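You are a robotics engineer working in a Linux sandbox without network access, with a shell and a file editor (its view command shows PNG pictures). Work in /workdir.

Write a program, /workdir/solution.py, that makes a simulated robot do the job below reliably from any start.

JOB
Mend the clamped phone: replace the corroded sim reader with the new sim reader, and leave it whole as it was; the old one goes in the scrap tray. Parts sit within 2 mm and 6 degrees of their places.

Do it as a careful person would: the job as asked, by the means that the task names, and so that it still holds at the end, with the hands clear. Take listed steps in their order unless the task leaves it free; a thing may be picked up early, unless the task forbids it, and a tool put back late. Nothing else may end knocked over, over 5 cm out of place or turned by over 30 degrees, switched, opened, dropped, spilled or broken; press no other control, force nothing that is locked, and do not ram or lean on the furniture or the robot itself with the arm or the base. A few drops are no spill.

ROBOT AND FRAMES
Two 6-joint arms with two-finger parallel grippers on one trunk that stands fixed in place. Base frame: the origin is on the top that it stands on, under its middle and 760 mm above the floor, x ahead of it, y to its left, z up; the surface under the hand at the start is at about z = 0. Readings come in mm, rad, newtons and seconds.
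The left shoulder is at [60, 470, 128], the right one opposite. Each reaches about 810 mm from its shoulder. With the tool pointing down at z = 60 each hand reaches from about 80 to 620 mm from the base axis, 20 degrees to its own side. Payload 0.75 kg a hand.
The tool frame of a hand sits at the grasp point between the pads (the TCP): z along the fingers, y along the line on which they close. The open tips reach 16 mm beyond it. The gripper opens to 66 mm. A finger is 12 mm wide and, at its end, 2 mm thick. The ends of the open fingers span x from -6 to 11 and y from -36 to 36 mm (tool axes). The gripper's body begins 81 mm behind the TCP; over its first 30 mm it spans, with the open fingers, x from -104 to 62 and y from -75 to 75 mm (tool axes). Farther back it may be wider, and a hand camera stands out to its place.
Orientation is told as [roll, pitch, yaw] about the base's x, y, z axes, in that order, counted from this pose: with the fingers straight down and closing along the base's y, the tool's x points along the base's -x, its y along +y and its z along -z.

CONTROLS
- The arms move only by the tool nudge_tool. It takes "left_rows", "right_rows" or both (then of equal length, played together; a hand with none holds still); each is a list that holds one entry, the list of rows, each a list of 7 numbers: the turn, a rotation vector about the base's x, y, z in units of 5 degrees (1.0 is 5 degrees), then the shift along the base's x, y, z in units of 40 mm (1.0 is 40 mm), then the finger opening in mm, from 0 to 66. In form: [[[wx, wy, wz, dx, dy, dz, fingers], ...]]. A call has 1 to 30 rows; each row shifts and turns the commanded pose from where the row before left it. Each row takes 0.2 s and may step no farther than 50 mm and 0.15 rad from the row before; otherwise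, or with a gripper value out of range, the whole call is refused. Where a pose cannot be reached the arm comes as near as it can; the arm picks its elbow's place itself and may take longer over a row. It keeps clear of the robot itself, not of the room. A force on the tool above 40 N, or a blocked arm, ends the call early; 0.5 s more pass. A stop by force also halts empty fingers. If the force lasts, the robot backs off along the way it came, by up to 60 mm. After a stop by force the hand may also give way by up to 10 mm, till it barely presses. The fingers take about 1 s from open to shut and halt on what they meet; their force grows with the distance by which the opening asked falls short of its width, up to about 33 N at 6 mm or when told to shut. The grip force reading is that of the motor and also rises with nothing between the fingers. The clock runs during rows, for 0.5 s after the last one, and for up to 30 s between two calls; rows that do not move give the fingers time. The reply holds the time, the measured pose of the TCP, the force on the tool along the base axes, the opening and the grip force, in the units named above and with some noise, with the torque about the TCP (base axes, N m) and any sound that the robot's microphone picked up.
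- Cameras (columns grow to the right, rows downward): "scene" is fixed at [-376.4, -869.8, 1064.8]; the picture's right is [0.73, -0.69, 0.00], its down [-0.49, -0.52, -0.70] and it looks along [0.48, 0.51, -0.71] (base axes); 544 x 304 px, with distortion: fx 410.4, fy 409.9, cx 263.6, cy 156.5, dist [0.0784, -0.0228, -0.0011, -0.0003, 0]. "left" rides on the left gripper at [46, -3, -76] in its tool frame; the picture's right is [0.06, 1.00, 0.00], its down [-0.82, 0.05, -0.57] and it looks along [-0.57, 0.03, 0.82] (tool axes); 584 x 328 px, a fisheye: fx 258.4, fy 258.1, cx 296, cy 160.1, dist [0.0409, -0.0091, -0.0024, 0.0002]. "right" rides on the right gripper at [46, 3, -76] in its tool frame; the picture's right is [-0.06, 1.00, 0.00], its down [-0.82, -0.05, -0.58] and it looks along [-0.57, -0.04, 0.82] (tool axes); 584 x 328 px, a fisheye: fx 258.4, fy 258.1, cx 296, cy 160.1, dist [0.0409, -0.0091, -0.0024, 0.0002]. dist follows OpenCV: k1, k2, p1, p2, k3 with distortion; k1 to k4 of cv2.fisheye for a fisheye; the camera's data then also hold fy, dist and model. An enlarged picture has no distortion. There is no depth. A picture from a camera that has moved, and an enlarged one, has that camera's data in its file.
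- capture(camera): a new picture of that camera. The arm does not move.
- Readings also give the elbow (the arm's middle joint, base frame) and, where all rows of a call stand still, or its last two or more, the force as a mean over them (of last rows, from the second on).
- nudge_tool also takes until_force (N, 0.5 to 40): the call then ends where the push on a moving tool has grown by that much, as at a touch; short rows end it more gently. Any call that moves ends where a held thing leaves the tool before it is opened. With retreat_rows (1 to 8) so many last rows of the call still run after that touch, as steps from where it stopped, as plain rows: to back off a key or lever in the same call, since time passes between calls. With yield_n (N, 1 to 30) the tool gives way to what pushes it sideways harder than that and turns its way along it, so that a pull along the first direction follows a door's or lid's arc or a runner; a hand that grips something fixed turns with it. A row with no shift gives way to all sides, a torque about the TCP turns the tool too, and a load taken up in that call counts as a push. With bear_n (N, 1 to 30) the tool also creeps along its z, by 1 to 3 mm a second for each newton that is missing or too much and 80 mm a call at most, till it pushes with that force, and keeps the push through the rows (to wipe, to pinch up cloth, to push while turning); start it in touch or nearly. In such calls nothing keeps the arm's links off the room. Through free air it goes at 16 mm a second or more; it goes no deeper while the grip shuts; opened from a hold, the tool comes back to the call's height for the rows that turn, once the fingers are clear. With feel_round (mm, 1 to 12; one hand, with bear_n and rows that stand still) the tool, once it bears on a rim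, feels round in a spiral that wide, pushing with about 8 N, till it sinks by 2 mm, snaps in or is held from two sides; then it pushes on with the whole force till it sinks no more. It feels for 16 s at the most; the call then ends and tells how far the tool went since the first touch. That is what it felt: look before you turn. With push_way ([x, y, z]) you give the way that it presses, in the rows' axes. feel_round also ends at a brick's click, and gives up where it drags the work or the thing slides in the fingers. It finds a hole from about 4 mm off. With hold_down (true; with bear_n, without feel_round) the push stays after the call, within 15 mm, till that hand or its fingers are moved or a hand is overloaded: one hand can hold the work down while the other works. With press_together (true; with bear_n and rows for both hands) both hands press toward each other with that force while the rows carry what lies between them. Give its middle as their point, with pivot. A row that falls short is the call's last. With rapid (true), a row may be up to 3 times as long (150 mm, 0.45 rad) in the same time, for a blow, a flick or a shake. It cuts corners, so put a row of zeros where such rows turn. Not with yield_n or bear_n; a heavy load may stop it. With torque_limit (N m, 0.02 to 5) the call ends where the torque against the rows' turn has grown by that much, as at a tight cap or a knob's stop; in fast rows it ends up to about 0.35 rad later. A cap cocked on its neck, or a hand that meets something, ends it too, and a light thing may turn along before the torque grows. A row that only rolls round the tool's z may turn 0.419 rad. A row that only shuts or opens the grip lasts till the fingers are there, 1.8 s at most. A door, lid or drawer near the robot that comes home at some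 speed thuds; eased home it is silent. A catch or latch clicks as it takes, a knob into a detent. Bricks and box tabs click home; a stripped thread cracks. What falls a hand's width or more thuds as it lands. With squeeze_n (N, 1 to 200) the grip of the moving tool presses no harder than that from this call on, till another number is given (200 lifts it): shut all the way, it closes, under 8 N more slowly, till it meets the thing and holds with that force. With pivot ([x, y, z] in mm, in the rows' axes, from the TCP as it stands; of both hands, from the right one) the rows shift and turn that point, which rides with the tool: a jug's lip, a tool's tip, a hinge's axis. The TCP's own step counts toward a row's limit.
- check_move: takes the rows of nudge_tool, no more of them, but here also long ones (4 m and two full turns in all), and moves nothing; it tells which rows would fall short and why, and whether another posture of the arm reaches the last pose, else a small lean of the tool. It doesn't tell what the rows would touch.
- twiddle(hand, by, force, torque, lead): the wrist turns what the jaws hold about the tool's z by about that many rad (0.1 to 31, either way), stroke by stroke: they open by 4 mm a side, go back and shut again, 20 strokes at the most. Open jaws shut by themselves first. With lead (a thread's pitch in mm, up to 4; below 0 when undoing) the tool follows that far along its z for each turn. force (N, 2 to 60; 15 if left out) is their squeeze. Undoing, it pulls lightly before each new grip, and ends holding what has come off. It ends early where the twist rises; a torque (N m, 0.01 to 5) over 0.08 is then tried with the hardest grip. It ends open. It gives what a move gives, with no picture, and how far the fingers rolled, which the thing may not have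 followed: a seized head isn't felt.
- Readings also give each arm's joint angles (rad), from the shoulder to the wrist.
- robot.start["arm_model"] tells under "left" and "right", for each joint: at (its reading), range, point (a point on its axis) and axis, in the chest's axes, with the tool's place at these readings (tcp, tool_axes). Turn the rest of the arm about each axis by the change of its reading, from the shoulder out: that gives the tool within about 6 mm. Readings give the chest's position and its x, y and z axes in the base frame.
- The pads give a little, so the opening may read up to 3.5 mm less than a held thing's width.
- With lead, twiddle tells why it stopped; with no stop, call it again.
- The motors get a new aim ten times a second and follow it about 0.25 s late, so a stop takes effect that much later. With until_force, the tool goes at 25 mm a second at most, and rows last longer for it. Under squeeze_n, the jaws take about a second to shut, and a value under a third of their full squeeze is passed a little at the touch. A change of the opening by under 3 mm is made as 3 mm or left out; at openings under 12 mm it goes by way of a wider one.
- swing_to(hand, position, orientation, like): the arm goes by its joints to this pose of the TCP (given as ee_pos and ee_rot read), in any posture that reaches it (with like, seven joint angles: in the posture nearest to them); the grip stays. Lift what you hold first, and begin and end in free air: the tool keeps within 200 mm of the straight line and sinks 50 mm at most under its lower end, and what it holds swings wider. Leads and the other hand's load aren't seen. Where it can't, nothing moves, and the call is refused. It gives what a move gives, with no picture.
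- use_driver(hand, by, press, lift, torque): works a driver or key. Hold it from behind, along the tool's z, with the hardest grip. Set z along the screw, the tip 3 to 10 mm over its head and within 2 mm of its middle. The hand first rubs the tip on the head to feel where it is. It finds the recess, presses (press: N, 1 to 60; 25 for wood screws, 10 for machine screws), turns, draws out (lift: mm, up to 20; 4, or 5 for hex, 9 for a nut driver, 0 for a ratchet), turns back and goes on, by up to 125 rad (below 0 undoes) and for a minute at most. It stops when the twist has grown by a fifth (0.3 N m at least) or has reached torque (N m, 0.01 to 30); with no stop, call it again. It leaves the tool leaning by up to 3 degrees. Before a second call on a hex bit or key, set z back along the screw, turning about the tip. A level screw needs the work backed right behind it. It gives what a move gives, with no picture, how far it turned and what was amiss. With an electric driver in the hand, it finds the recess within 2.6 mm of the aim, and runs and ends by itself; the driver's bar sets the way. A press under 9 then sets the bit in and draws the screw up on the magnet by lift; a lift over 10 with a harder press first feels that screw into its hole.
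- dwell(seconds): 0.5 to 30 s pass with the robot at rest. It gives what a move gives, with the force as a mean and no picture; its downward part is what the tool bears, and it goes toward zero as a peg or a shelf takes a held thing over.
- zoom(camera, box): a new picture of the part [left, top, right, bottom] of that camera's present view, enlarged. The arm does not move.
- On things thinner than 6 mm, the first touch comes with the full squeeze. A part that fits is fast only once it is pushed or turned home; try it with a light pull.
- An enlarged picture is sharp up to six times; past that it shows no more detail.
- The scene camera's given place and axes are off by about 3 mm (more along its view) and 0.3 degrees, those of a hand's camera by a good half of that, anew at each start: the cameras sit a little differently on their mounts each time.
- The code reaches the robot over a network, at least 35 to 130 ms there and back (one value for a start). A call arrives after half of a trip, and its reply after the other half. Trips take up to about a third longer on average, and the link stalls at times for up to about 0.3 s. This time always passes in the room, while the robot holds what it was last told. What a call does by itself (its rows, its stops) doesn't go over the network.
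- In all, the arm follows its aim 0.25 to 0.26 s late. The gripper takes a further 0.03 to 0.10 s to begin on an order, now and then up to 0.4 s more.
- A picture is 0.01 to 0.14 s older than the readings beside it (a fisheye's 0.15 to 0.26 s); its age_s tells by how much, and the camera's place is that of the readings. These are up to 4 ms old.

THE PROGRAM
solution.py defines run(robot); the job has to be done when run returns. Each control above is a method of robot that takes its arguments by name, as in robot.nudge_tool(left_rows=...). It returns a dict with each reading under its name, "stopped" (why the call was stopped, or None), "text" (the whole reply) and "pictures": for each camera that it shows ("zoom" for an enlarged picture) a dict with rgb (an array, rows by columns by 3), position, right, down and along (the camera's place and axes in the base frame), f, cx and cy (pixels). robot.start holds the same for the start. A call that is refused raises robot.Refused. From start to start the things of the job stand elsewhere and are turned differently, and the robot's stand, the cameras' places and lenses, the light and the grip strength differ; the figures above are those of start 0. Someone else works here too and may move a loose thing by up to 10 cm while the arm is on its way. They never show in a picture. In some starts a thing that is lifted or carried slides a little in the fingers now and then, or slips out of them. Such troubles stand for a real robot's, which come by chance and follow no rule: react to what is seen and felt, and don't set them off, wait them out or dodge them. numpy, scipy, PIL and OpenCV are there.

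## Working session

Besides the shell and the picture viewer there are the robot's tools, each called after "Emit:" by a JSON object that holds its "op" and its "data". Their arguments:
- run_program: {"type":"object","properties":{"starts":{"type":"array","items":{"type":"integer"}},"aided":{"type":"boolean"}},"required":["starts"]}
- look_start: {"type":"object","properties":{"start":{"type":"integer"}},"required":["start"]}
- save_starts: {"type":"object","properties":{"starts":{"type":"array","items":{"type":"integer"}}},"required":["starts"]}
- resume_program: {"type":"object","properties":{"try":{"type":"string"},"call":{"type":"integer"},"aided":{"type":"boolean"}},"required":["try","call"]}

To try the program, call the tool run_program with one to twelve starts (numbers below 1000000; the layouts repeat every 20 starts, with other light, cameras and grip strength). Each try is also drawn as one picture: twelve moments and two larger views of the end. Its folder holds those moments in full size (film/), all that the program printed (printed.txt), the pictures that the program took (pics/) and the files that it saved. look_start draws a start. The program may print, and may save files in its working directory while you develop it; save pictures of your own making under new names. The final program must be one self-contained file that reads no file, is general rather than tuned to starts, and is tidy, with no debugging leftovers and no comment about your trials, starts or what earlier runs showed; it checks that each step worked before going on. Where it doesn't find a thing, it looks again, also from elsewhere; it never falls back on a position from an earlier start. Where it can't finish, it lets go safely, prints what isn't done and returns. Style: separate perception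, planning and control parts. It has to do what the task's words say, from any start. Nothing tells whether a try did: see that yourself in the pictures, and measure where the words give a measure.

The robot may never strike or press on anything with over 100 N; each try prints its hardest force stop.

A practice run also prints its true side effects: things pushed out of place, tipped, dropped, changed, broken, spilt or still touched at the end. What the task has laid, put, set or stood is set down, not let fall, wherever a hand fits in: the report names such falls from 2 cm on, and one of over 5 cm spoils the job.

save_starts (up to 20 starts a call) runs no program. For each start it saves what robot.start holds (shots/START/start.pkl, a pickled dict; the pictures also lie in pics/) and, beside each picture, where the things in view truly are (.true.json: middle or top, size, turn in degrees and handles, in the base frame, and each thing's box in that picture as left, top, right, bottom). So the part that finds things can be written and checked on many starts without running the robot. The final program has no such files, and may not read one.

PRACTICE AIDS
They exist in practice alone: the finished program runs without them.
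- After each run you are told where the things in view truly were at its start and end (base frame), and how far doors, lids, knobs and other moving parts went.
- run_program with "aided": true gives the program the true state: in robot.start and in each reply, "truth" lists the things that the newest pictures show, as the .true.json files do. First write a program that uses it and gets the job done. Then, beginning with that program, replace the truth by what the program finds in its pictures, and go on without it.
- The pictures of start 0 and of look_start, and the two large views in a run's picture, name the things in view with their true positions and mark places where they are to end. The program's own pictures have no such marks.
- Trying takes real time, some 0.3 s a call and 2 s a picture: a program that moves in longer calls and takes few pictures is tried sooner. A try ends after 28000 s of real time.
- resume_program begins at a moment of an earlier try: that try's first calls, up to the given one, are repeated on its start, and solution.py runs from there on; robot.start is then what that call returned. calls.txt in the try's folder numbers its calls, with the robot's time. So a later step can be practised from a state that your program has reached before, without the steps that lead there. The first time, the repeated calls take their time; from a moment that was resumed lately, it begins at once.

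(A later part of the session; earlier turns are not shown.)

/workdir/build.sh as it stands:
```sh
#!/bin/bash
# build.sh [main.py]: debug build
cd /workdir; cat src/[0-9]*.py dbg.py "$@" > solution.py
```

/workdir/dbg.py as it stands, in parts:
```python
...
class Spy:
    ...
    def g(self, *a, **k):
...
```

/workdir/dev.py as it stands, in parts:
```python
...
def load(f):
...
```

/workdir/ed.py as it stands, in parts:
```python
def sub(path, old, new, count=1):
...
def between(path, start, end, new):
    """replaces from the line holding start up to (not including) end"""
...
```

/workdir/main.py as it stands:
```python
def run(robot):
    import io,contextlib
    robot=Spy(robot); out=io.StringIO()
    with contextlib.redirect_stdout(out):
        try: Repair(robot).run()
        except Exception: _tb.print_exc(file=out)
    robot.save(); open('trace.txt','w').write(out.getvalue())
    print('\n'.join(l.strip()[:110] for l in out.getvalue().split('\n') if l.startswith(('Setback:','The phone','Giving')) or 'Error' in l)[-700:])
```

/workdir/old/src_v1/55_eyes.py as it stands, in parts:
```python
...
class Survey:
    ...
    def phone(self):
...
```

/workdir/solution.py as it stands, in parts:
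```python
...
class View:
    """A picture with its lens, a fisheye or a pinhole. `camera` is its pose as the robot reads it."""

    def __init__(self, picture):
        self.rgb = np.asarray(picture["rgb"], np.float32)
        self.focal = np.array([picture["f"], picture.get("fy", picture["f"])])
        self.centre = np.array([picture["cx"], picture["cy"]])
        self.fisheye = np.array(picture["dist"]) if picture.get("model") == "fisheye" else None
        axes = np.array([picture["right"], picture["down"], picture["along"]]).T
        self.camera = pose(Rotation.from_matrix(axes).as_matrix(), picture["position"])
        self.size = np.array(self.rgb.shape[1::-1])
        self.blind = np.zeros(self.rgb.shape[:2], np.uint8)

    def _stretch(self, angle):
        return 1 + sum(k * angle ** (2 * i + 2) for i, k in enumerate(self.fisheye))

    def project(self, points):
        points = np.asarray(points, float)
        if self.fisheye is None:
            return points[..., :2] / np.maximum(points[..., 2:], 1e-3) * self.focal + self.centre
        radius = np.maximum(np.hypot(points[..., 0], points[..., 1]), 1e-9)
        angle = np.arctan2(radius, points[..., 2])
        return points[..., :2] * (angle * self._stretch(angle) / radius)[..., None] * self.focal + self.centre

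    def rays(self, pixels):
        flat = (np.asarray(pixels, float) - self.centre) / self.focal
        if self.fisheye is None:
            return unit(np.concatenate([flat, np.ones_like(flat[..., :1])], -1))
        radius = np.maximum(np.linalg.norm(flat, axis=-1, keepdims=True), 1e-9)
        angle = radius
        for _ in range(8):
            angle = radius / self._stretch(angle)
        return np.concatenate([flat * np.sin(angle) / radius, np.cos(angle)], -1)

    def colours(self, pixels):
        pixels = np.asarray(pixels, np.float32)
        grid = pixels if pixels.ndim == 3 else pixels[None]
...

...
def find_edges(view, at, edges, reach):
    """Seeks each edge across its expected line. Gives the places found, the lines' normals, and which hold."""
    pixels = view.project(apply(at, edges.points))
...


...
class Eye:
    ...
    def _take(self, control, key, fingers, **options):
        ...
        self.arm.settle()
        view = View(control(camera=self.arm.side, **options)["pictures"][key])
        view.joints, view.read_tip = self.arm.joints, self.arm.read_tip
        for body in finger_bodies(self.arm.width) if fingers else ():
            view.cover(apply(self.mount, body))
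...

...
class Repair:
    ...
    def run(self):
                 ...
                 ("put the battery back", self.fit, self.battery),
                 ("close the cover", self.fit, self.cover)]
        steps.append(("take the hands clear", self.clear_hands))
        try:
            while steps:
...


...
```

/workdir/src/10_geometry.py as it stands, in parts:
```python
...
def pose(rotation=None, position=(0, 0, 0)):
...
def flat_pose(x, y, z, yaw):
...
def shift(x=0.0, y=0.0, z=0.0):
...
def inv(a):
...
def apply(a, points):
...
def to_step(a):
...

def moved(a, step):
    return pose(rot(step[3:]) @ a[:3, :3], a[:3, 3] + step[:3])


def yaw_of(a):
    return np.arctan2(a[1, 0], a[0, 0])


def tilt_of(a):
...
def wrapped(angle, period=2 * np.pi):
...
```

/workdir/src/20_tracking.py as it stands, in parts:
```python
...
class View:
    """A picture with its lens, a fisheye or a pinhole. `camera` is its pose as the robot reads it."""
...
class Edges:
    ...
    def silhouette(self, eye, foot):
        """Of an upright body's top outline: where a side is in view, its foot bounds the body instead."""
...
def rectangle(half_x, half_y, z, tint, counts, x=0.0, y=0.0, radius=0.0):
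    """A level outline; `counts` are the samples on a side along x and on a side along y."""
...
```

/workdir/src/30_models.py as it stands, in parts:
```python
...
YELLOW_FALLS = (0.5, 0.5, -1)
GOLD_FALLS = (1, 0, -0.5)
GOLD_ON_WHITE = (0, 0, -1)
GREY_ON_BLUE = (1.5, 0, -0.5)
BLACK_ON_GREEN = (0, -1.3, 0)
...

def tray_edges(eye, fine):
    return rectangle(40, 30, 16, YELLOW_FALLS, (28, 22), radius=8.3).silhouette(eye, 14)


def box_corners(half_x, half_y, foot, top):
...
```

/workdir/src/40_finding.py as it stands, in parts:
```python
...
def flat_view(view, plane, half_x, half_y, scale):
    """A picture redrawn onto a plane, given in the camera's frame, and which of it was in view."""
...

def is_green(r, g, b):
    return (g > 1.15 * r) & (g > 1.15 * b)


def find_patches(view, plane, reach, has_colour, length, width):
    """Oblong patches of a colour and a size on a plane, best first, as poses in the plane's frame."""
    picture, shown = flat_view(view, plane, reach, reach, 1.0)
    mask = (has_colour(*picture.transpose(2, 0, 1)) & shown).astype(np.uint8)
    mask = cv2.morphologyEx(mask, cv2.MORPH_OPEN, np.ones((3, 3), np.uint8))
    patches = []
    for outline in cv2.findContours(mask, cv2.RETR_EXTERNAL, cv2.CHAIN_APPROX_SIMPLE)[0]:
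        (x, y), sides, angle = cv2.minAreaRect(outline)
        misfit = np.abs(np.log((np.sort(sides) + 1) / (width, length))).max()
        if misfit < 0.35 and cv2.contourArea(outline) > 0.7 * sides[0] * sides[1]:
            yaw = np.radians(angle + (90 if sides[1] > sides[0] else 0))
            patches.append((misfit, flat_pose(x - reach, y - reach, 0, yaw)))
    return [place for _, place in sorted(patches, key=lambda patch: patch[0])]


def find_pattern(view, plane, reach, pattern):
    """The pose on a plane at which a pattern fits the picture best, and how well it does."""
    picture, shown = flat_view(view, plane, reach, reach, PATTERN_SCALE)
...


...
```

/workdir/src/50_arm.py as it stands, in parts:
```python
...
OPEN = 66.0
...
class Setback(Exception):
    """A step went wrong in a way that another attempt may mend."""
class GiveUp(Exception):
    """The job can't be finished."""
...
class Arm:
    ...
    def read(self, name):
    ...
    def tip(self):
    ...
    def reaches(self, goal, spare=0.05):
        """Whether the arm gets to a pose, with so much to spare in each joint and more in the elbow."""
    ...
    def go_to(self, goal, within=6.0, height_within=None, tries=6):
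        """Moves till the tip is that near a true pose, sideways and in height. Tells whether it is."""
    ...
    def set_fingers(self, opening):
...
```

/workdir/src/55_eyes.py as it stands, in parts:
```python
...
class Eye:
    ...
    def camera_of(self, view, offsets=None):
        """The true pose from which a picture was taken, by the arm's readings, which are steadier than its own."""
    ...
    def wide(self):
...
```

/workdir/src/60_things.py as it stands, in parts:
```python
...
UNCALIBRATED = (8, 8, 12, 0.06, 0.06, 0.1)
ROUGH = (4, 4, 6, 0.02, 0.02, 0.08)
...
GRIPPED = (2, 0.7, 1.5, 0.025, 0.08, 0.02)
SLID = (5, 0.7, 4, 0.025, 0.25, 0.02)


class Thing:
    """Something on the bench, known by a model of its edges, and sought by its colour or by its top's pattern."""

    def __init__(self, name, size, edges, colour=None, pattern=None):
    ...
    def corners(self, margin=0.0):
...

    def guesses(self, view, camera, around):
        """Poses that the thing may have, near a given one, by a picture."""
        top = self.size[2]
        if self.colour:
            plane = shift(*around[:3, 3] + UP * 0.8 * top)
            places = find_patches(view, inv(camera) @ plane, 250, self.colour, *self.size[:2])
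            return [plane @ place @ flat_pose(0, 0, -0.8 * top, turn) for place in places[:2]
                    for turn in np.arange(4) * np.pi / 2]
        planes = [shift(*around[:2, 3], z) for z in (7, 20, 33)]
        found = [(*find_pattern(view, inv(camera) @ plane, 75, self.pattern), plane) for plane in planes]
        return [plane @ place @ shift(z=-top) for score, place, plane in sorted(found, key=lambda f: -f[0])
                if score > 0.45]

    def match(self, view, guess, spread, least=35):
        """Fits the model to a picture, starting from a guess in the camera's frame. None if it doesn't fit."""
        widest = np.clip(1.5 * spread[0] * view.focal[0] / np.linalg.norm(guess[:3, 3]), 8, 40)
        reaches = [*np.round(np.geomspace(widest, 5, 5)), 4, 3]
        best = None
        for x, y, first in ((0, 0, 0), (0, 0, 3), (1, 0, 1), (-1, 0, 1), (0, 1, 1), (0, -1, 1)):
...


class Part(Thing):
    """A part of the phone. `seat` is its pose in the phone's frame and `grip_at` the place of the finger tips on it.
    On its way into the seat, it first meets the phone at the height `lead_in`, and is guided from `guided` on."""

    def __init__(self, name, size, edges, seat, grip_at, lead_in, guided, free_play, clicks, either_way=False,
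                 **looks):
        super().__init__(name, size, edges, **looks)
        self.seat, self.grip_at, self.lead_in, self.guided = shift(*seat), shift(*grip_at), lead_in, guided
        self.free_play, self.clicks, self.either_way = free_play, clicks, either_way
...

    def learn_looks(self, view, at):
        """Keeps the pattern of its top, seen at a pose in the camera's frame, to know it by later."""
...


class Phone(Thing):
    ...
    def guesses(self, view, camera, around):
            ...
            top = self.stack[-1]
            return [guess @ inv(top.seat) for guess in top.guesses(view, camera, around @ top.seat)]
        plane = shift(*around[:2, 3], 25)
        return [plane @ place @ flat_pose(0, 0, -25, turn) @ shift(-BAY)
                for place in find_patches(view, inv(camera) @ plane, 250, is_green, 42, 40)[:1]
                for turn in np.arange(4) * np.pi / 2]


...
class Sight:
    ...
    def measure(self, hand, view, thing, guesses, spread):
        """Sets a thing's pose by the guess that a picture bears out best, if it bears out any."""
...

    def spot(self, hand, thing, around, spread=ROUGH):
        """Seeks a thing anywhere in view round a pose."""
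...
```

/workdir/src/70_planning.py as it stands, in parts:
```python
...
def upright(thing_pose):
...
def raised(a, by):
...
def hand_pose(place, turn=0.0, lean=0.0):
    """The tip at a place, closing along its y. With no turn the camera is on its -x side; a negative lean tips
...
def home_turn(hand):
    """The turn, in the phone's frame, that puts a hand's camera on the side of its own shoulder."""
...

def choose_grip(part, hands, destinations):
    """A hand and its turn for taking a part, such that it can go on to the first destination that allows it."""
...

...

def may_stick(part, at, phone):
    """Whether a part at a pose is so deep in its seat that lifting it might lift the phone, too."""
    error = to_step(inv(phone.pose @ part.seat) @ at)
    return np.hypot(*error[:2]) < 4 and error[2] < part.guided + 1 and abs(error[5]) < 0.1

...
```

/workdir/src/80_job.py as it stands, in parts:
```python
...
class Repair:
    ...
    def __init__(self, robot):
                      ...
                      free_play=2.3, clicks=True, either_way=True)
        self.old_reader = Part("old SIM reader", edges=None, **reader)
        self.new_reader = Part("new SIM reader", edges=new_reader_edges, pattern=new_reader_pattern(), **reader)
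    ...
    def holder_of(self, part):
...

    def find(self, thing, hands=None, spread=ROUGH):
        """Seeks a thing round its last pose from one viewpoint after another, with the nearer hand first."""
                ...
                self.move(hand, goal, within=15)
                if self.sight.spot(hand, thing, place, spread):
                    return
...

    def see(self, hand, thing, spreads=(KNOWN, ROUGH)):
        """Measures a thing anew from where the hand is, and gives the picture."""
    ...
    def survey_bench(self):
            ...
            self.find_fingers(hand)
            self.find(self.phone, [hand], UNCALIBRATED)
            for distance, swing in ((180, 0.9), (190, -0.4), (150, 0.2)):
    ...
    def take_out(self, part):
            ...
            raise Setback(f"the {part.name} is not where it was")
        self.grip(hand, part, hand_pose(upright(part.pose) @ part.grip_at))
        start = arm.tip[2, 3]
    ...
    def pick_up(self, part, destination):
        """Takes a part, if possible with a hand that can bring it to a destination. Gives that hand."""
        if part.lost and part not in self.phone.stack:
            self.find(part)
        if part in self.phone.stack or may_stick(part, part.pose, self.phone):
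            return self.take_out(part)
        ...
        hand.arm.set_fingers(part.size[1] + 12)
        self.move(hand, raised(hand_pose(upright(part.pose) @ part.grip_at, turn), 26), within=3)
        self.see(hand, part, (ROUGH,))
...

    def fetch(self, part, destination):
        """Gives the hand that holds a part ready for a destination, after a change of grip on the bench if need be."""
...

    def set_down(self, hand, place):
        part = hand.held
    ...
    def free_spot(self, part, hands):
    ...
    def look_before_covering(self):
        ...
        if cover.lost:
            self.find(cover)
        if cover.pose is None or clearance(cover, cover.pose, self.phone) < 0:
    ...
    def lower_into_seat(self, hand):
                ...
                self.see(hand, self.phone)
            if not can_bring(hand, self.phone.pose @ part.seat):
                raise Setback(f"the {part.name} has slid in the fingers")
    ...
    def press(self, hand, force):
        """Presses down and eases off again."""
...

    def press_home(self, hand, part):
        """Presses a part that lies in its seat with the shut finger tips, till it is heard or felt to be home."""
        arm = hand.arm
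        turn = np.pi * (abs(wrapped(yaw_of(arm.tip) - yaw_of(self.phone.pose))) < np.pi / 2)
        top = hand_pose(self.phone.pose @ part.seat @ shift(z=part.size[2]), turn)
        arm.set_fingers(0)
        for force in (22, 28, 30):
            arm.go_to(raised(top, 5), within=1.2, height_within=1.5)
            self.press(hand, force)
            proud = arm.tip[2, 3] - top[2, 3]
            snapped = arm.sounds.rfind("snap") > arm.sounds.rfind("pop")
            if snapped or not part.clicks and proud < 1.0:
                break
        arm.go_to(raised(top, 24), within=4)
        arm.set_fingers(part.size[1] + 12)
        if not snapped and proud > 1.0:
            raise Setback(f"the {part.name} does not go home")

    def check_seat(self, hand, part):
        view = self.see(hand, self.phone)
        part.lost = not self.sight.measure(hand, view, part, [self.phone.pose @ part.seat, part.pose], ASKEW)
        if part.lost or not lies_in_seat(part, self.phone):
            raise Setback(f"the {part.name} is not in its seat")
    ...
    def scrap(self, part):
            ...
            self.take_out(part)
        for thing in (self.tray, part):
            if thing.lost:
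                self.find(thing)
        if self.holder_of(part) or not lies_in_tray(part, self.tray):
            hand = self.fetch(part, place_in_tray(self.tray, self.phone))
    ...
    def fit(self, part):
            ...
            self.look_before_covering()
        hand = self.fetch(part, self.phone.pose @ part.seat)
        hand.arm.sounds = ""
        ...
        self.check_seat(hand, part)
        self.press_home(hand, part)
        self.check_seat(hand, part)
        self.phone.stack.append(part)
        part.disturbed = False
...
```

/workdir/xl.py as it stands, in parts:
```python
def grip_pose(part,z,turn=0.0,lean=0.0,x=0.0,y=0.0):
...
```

View /workdir/o.png

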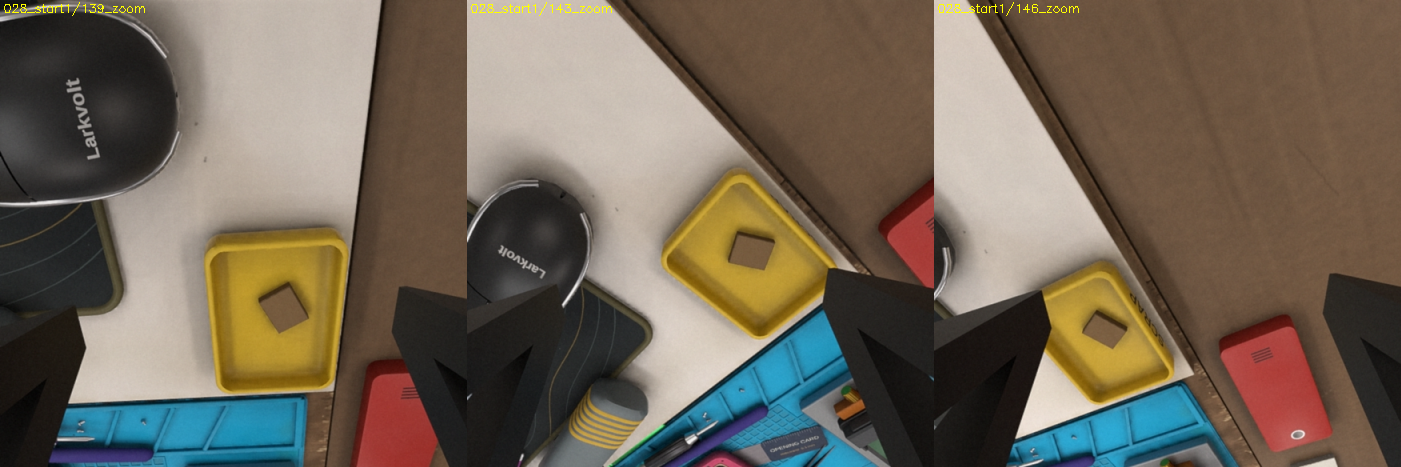

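```bash
cd /workdir
cat > e1.py <<'E'
from ed import *
# ---- models / finding
sub(M,'GOLD_FALLS = (1, 0, -0.5)\n','GOLD_FALLS = (1, 0, -0.5)\nBROWN_FALLS = (1, -1.4, 0)\n')
sub(M,'def tray_edges(','''def overturned_reader_edges(eye, fine):
    return rectangle(10, 8, 4.6, BROWN_FALLS, (16, 14)).silhouette(eye, 0.0)


def tray_edges(''')
sub(F,'def is_green(','''def is_brown(r, g, b):
    return (g > 0.62 * r) & (g < 0.86 * r) & (b > 0.5 * g) & (b < 0.85 * g) & (r > 35)


def is_green(''')
between(F,'def find_patches(','def find_pattern(','''def find_patches(view, plane, reach, has_colour, length, width):
    """Oblong patches of a colour and a size on a plane, best first: how well each fits, and its pose on the plane."""
    picture, shown = flat_view(view, plane, reach, reach, 1.0)
    mask = (has_colour(*picture.transpose(2, 0, 1)) & shown).astype(np.uint8)
    mask = cv2.morphologyEx(mask, cv2.MORPH_OPEN, np.ones((3, 3), np.uint8))
    patches = []
    for outline in cv2.findContours(mask, cv2.RETR_EXTERNAL, cv2.CHAIN_APPROX_SIMPLE)[0]:
        (x, y), sides, angle = cv2.minAreaRect(outline)
        misfit = np.abs(np.log((np.sort(sides) + 1) / (width, length))).max()
        if misfit < 0.35 and cv2.contourArea(outline) > 0.7 * sides[0] * sides[1]:
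            yaw = np.radians(angle + (90 if sides[1] > sides[0] else 0))
            patches.append((1 - misfit, flat_pose(x - reach, y - reach, 0, yaw)))
    return sorted(patches, key=lambda patch: -patch[0])


''')
sub(F,'"""The pose on a plane at which a pattern fits the picture best, and how well it does."""','"""How well a pattern fits a picture of a plane at best, and its pose on the plane there."""')
# ---- things
sub(T,'SLID = (5, 0.7, 4, 0.025, 0.25, 0.02)\n','''SLID = (5, 0.7, 4, 0.025, 0.25, 0.02)
FALLEN = (5, 5, 8, 0.25, 0.25, 0.1)

# The heights at which a loose part may lie: on the bench, in the tray or on its pad, and on the phone.
LEVELS = (2, 15, 28)
''')
between(T,'    def guesses(self, view, camera, around):\n        """Poses that','    def match(','''    def guesses(self, view, camera, around):
        """Poses that the thing may have by a picture, near a given one, best first."""
        return self.guesses_on(view, camera, around, [around[2, 3]])

    def guesses_on(self, view, camera, around, levels):
        height, found = self.size[2] * (0.8 if self.colour else 1), []
        for level in levels:
            plane = shift(*around[:2, 3], level + height)
            if self.colour:
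                patches = find_patches(view, inv(camera) @ plane, min(5 * self.size[0], 250), self.colour, *self.size[:2])
                found += [(score, plane @ place @ flat_pose(0, 0, 0, turn)) for score, place in patches[:2]
                          for turn in np.arange(4) * np.pi / 2]
            else:
                score, place = find_pattern(view, inv(camera) @ plane, 75, self.pattern)
                found += [(score, plane @ place)] if score > 0.45 else []
        return [place @ shift(z=-height) for _, place in sorted(found, key=lambda guess: -guess[0])]

''')
between(T,'    """A part of the phone.','    def __init__(self, name, size, edges, seat','''    """A part of the phone. `seat` is its pose in the phone's frame and `grip_at` the place of the finger tips on it.

    On its way into the seat, it first meets the phone at the height `lead_in`, is guided from `guided` on, and
    sinks to `free_play` or lower without a push. One that goes `either_way` may be turned by half a turn.
    """

''')
sub(T,'    def learn_looks(','''    def guesses(self, view, camera, around):
        return self.guesses_on(view, camera, around, LEVELS)

    def learn_looks(''')
sub(T,'for guess in top.guesses(view, camera, around @ top.seat)]','\n                    for guess in top.guesses_on(view, camera, around @ top.seat, [top.seat[2, 3]])]')
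sub(T,'inv(top.seat) \n','inv(top.seat)\n')
sub(T,'for place in find_patches(view, inv(camera) @ plane, 250, is_green','for _, place in find_patches(view, inv(camera) @ plane, 250, is_green')
between(T,'    def spot(',None,'''    def spot(self, hand, thing, around, spreads):
        """Seeks a thing anywhere in view round a pose."""
        view = hand.eye.wide() if thing.size[0] > 60 else \\
            self.picture(hand, apply(shift(*around[:2, 3]), box_corners(70, 70, 0, 30)))
        guesses = thing.guesses(view, hand.eye.camera_of(view), around)
        while guesses:
            near = [guess for guess in guesses if np.linalg.norm((guess - guesses[0])[:2, 3]) < 15]
            guesses = [guess for guess in guesses if not any(guess is other for other in near)]
            view = self.picture(hand, apply(near[0], thing.corners(10)))
            if any(self.measure(hand, view, thing, near, spread) for spread in spreads):
                return True
        return False
''')
# ---- planning
between(P,'def choose_grip(','def may_stick(','''def grip_pose(part, turn=0.0):
    """The tip's pose on a part. The hand stands upright, unless the part clearly leans."""
    return hand_pose((part.pose if tilt_of(part.pose) > 0.1 else upright(part.pose)) @ part.grip_at, turn)


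def choose_grip(part, hands, destinations):
    """A hand and its turn for taking a part, such that it can go on to the first destination that allows it."""
    for destination in destinations:
        for hand in hands:
            for turn in (home_turn(hand), home_turn(hand) + np.pi):
                poses = grip_pose(part, turn), hand_pose(upright(destination) @ part.grip_at, turn)
                if all(hand.arm.reaches(raised(at, 25)) for at in poses):
                    return hand, turn
    raise GiveUp(f"the {part.name} is out of reach")


def can_bring(hand, destination):
    """Whether a hand reaches far enough to put its part at a pose."""
    return hand.arm.reaches(raised(destination @ inv(hand.hold), 25), spare=0.02)


def holds_squarely(hand):
    """Whether a hand is seen to hold its part level and near the middle, as a fit needs it."""
    grip = inv(hand.hold)
    return (hand.hold_known and tilt_of(grip) > np.pi - 0.15
            and abs(grip[0, 3] - hand.held.grip_at[0, 3]) < 0.2 * hand.held.size[0])


def seat_error(part, at, phone):
    """The shift and the turn of a part at a pose from its seat."""
    return to_step(inv(phone.pose @ part.seat) @ at)


def lies_in_seat(part, phone):
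    """Whether a part is in its seat, if not yet all the way down."""
    error = seat_error(part, part.pose, phone)
    return (np.hypot(*error[:2]) < 1.7 and abs(error[5]) < 0.07
            and np.abs(error[3:5] * part.size[1::-1] / 2).max() < 2.6)


''')
sub(P,'    error = to_step(inv(phone.pose @ part.seat) @ at)\n    return np.hypot(*error[:2]) < 4','    error = seat_error(part, at, phone)\n    return np.hypot(*error[:2]) < 4')
# ---- job
sub(J,'def find(self, thing, hands=None, spread=ROUGH):','def find(self, thing, hands=None, spreads=(ROUGH,)):')
sub(J,'self.sight.spot(hand, thing, place, spread)','self.sight.spot(hand, thing, place, spreads)')
sub(J,'self.find(self.phone, [hand], UNCALIBRATED)','self.find(self.phone, [hand], [UNCALIBRATED])',2)
sub(J,'    def see(self, hand','''    def find_part(self, part):
        """Seeks a part that may have fallen. The old reader is no worse for lying on its back, so it is sought so, too."""
        try:
            self.find(part, spreads=(ROUGH, FALLEN))
        except GiveUp:
            if part is not self.old_reader:
                raise
            part.turn_over()
            self.find(part, spreads=(ROUGH, FALLEN))

    def see(self, hand''')
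sub(T,'''                 **looks):
        super().__init__(name, size, edges, **looks)''','''                 underside=None, **looks):
        super().__init__(name, size, edges, **looks)
        self.underside = underside''')
sub(T,'    def learn_looks(','''    def turn_over(self):
        """From now on, it is known by the edges and the colour of its other face."""
        (self.edges, self.colour), self.underside = self.underside, (self.edges, self.colour)

    def learn_looks(''')
between(J,'    def find_part(','    def see(self, hand','''    def find_part(self, part):
        """Seeks a part that may have fallen, and at last by its underside, if it is of use that way up."""
        try:
            self.find(part, spreads=(ROUGH, FALLEN))
        except GiveUp:
            if not part.underside:
                raise
            part.turn_over()
            self.find(part, spreads=(ROUGH, FALLEN))

''')
sub(J,'Part("old SIM reader", edges=None, **reader)','Part("old SIM reader", edges=None, underside=(overturned_reader_edges, is_brown), **reader)')
sub(J,'''        if part.lost and part not in self.phone.stack:
            self.find(part)''','''        if part.lost and part not in self.phone.stack:
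            self.find_part(part)''')
sub(J,'''ROUGH):
            self.find(part)''','''ROUGH):
            self.find_part(part)''')
sub(J,'            self.find(cover)','            self.find_part(cover)')
sub(J,'''        for thing in (self.tray, part):
            if thing.lost:
                self.find(thing)
''','''        if self.tray.lost:
            self.find(self.tray)
        if part.lost:
            self.find_part(part)
''')
sub(J,'self.grip(hand, part, hand_pose(upright(part.pose) @ part.grip_at))','self.grip(hand, part, grip_pose(part))')
sub(J,'hand_pose(upright(part.pose) @ part.grip_at, turn)','grip_pose(part, turn)',2)
between(J,'    def fetch(','    def set_down(','''    def fetch(self, part, destination, squarely=False):
        """Gives the hand that holds a part ready for a destination, after a change of grip on the bench if need be."""
        for _ in range(3):
            hand = self.holder_of(part) or self.pick_up(part, destination)
            if can_bring(hand, destination) and (holds_squarely(hand) or not squarely):
                return hand
            self.set_down(hand, self.free_spot(part, self.hands))
        raise Setback(f"the {part.name} can't be gripped well")

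    def release(self, hand):
        """Opens the fingers and lifts them. A hand under a sideways load keeps one finger on the part, and would
        drag it up, so the fingers open on while the hand strays."""
        part, arm, start = hand.held, hand.arm, hand.arm.tip
        part.pose, hand.held = hand.held_pose, None
        arm.set_fingers(part.size[1] + 9)
        for _ in range(3):
            room = (arm.width - part.size[1]) / 2 - abs((inv(start) @ arm.tip)[1, 3])
            if room < 1 and arm.opening < OPEN:
                arm.set_fingers(min(arm.opening + 7, OPEN))
        arm.go_to(raised(start, 24), within=4)

''')
sub(J,'if not can_bring(hand, self.phone.pose @ part.seat):','if not holds_squarely(hand):')
sub(J,'hand = self.fetch(part, self.phone.pose @ part.seat)','hand = self.fetch(part, self.phone.pose @ part.seat, squarely=True)')
between(J,'    def press_home(','    def check_seat(','''    def press_home(self, hand, part):
        """Presses a part that lies in its seat with the shut finger tips, and checks that it is home: one that
        clicks by its sound, any other by its height as felt and seen."""
        arm = hand.arm
        turn = np.pi * (abs(wrapped(yaw_of(arm.tip) - yaw_of(self.phone.pose))) < np.pi / 2)
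        top = hand_pose(self.phone.pose @ part.seat @ shift(z=part.size[2]), turn)
        arm.set_fingers(0)
        for force in (22, 28, 30):
            arm.go_to(raised(top, 5), within=1.2, height_within=1.5)
            self.press(hand, force)
            felt = arm.tip[2, 3] - top[2, 3]
            arm.go_to(raised(top, 24), within=4)
            snapped = arm.sounds.rfind("snap") > arm.sounds.rfind("pop")
            if snapped if part.clicks else felt < 1.0:
                break
        arm.set_fingers(part.size[1] + 12)
        self.check_seat(hand, part)
        seen = seat_error(part, part.pose, self.phone)[2]
        if not (snapped if part.clicks else (felt + seen) / 2 < 1.1):
            raise Setback(f"the {part.name} does not go home")

''')
sub(J,'''        self.press_home(hand, part)
        self.check_seat(hand, part)
''','''        self.press_home(hand, part)
''')
E
cp -r src old/src_v5b; python3 e1.py && awk 'length>120{print FILENAME": "FNR}' src/*.py; sed -n '/^class Part/,/^class Hand/p' src/60_things.py; cat rp.py | head -30
```

```text
src/60_things.py: 39
class Part(Thing):
    """A part of the phone. `seat` is its pose in the phone's frame and `grip_at` the place of the finger tips on it.

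    On its way into the seat, it first meets the phone at the height `lead_in`, is guided from `guided` on, and
    sinks to `free_play` or lower without a push. One that goes `either_way` may be turned by half a turn.
    """

    def __init__(self, name, size, edges, seat, grip_at, lead_in, guided, free_play, clicks, either_way=False,
                 underside=None, **looks):
        super().__init__(name, size, edges, **looks)
        self.underside = underside
        self.seat, self.grip_at, self.lead_in, self.guided = shift(*seat), shift(*grip_at), lead_in, guided
        self.free_play, self.clicks, self.either_way = free_play, clicks, either_way
        self.disturbed, self.failed_grips = False, 0

    def guesses(self, view, camera, around):
        return self.guesses_on(view, camera, around, LEVELS)

    def turn_over(self):
        """From now on, it is known by the edges and the colour of its other face."""
        (self.edges, self.colour), self.underside = self.underside, (self.edges, self.colour)

    def learn_looks(self, view, at):
        """Keeps the pattern of its top, seen at a pose in the camera's frame, to know it by later."""
        half, top = np.floor(self.size[:2] / 2 - 0.9), at @ shift(z=self.size[2])
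        fine = flat_view(view, top, *half, 6.0)[0]
        self.pattern = cv2.GaussianBlur(fine, (0, 0), 1.2)[::3, ::3].copy()
        if self.edges is None:
            edges = edges_of_pattern(fine, 6.0, self.size[2])
            self.edges = lambda eye, fine: edges


class Phone(Thing):
    """The phone in its clamp. `stack` holds the parts that are in it, from the bottom up."""

    def __init__(self, stack, spare):
        super().__init__("phone", (156, 74, 38), self._edges)
        self.stack, self.parts = stack, [*stack, spare]

    def note_removal(self, part):
        self.stack = [other for other in self.stack if other is not part]

    def _box(self, part):
        seated = part in self.stack and not part.disturbed
        corners = apply(part.seat, part.corners(0.2)) if seated else apply(inv(self.pose) @ part.pose, part.corners(1))
        return corners.min(0) - 0.5 * UP, corners.max(0) + 0.5 * UP

    def _edges(self, eye, fine):
        loose = [self._box(part) for part in self.parts if part not in self.stack and part.pose is not None]
        edges = phone_edges(eye, fine).unhidden(eye, [self._box(part) for part in self.stack])
        top = self.stack[-1] if self.stack else None
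        if top and top.edges and not top.disturbed:
            edges += top.edges(eye - top.seat[:3, 3], fine).shifted(top.seat[:3, 3])
        return edges.unhidden(eye, loose)

    def guesses(self, view, camera, around):
        if self.stack and self.stack[-1].size[0] > 50:
            top = self.stack[-1]
            return [guess @ inv(top.seat)
                    for guess in top.guesses_on(view, camera, around @ top.seat, [top.seat[2, 3]])]
        plane = shift(*around[:2, 3], 25)
        return [plane @ place @ flat_pose(0, 0, -25, turn) @ shift(-BAY)
                for _, place in find_patches(view, inv(camera) @ plane, 250, is_green, 42, 40)[:1]
                for turn in np.arange(4) * np.pi / 2]


class Hand:
# offline check of a replay: python3 rp.py run n
import sys,os
os.makedirs('/tmp/rp',exist_ok=True)
src=open('/workdir/solution.py').read(); os.chdir('/tmp/rp'); exec(src)
class Done(BaseException): pass
class R:
    Refused=KeyError; start=None
    def __getattr__(s,n): raise Done()
try: Repair(Spy(R(),(sys.argv[1],int(sys.argv[2])))).run()
except Done: print('ok')
```

```bash
cd /workdir && cat > e2.py <<'E'
from ed import *
sub(T,'''                patches = find_patches(view, inv(camera) @ plane, min(5 * self.size[0], 250), self.colour, *self.size[:2])
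''','''                reach = min(5 * self.size[0], 250)
                patches = find_patches(view, inv(camera) @ plane, reach, self.colour, *self.size[:2])
''')
E
python3 e2.py; awk 'length>120{print FILENAME": "FNR}' src/*.py
cat > t3.py <<'E'
import glob,json,time
exec(''.join(open(f).read() for f in sorted(glob.glob('/workdir/src/[0-9]*.py'))))
np.set_printoptions(precision=1,suppress=True)
part=Part("old",size=(20,16,4.6),edges=overturned_reader_edges,seat=(0,0,0),grip_at=(0,0,0),lead_in=1,guided=1,free_play=1,clicks=True,colour=is_brown)
for n in (139,143,146,149,153,156,159,163,166):
    p='/workdir/runs/028_start1/pics/%d_zoom.png'%n
    d=json.load(open(p[:-3]+'json')); d['rgb']=cv2.imread(p)[:,:,::-1].copy(); v=View(d); C=v.camera
    at=C[:3,3]+C[:3,2]*(20-C[2,3])/C[2,2]
    t=time.time(); G=part.guesses(v,C,shift(*at))
    M=[m for m in (part.match(v,inv(C)@g,ROUGH) for g in G[:12]) if m]
    m=max(M,key=lambda m:m.worth,default=None)
    print(n,len(G),[g[:3,3] for g in G[::4]][:4],m and ((C@m.pose)[:3,3],round(np.degrees(yaw_of(C@m.pose))),m.agreeing,round(m.share,2)),round(time.time()-t,1))
E
python3 t3.py
```

```text
139 12 [array([ 313.7, -184.3,   28. ]), array([ 312.2, -175.3,   15. ]), array([ 310.7, -166.3,    2. ])] (array([ 313.4, -183.5,   27.2]), 118, 60, np.float64(1.0)) 0.6
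143 12 [array([ 309.5, -183.7,   28. ]), array([ 312.7, -177.1,   15. ]), array([ 315.7, -170.6,    2. ])] (array([ 310.4, -181.9,   24.2]), 117, 60, np.float64(1.0)) 0.7
146 12 [array([ 306.7, -185.6,   28. ]), array([ 313.1, -177.6,   15. ]), array([ 319.7, -169.8,    2. ])] (array([ 308.9, -183.1,   23.4]), 117, 60, np.float64(1.0)) 0.7
149 0 [] None 0.0
153 16 [array([ 316.8, -179.4,   28. ]), array([ 292.7, -116.7,   28. ]), array([ 318. , -165.1,   15. ]), array([ 319.2, -150.7,    2. ])] (array([ 316.6, -180.4,   29. ]), 117, 60, np.float64(1.0)) 0.7
156 0 [] None 0.0
159 0 [] None 0.0
163 12 [array([ 314.4, -179.8,   28. ]), array([ 321.5, -165. ,   15. ]), array([ 328.1, -150.3,    2. ])] (array([ 314.5, -179.7,   27.9]), 116, 60, np.float64(1.0)) 0.7
166 0 [] None 0.0
```

```bash
cd /workdir && cat src/[0-9]*.py > /tmp/all.py && python3 - <<'E'
import re
s=open('/tmp/all.py').read()
names=set(re.findall(r'def (\w+)',s))|set(re.findall(r'^([A-Z_]+)\b',s,re.M))|set(re.findall(r'self\.(\w+)',s))|set(re.findall(r'^class (\w+)',s,re.M))
for n in sorted(names):
    if len(re.findall(r'\b'+n+r'\b',s))<2: print('unused',n)
E
python3 -m pyflakes /tmp/all.py 2>&1 | head; grep -n "rays\|moved(" dbg.py dev.py | head -5
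```

```text
unused __add__
unused __getitem__
unused __len__
unused moved
unused rays
python3.13: No module named pyflakes
dev.py:21:    d=v.rays(uv)@C[:3,:3].T; return C[:3,3]+d*((z-C[2,3])/d[...,2])[...,None]
```

```bash
cd /workdir && cat > e3.py <<'E'
from ed import *
between(K,'    def rays(','    def colours(','')
between('src/10_geometry.py','def moved(','def yaw_of(','')
sub(K,'''    def _stretch(self, angle):
        return 1 + sum(k * angle ** (2 * i + 2) for i, k in enumerate(self.fisheye))

''','')
sub(K,'''        return points[..., :2] * (angle * self._stretch(angle) / radius)[..., None] * self.focal + self.centre''',
'''        stretch = 1 + sum(k * angle ** (2 * i + 2) for i, k in enumerate(self.fisheye))
        return points[..., :2] * (angle * stretch / radius)[..., None] * self.focal + self.centre''')
sub(K,'''        self.blind = np.zeros(self.rgb.shape[:2], np.uint8)
''','''        self.blind = np.zeros(self.rgb.shape[:2], np.uint8)
        self.joints, self.read_tip = joints, read_tip
''')
sub(K,'''    """A picture with its lens, a fisheye or a pinhole. `camera` is its pose as the robot reads it."""

    def __init__(self, picture):''','''    """A picture with its lens, a fisheye or a pinhole, and with the readings of the camera's pose and of its arm."""

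    def __init__(self, picture, joints=None, read_tip=None):''')
sub(Y,'''["pictures"][key])
        view.joints, view.read_tip = self.arm.joints, self.arm.read_tip
''','''["pictures"][key], self.arm.joints, self.arm.read_tip)
''')
sub(K,'''Gives the places found, the lines' normals, and which hold."""''','''Gives the places found, the lines' normals, which edges
    were found, and which are in view."""''')
sub(J,'''                 ("close the cover", self.fit, self.cover)]
        steps.append(("take the hands clear", self.clear_hands))
''','''                 ("close the cover", self.fit, self.cover),
                 ("take the hands clear", self.clear_hands)]
''')
E
python3 e3.py; awk 'length>120{print FILENAME": "FNR}' src/*.py; ./build.sh main.py; python3 -c "exec(open('solution.py').read())"; ls shots | tr '\n' ' '; timeout 550 python3 rp.py 036_start24 130 2>&1 | tail -5
```

```text
0 1 10 11 12 13 14 15 16 17 18 19 2 24 27 3 4 5 6 7 8 9 Setback: the right arm was stopped: stopped in row 4 (right hand): the held thing left the tool; the commanded pose is now the measured one.
        replayed; drift 4.4
ok
```

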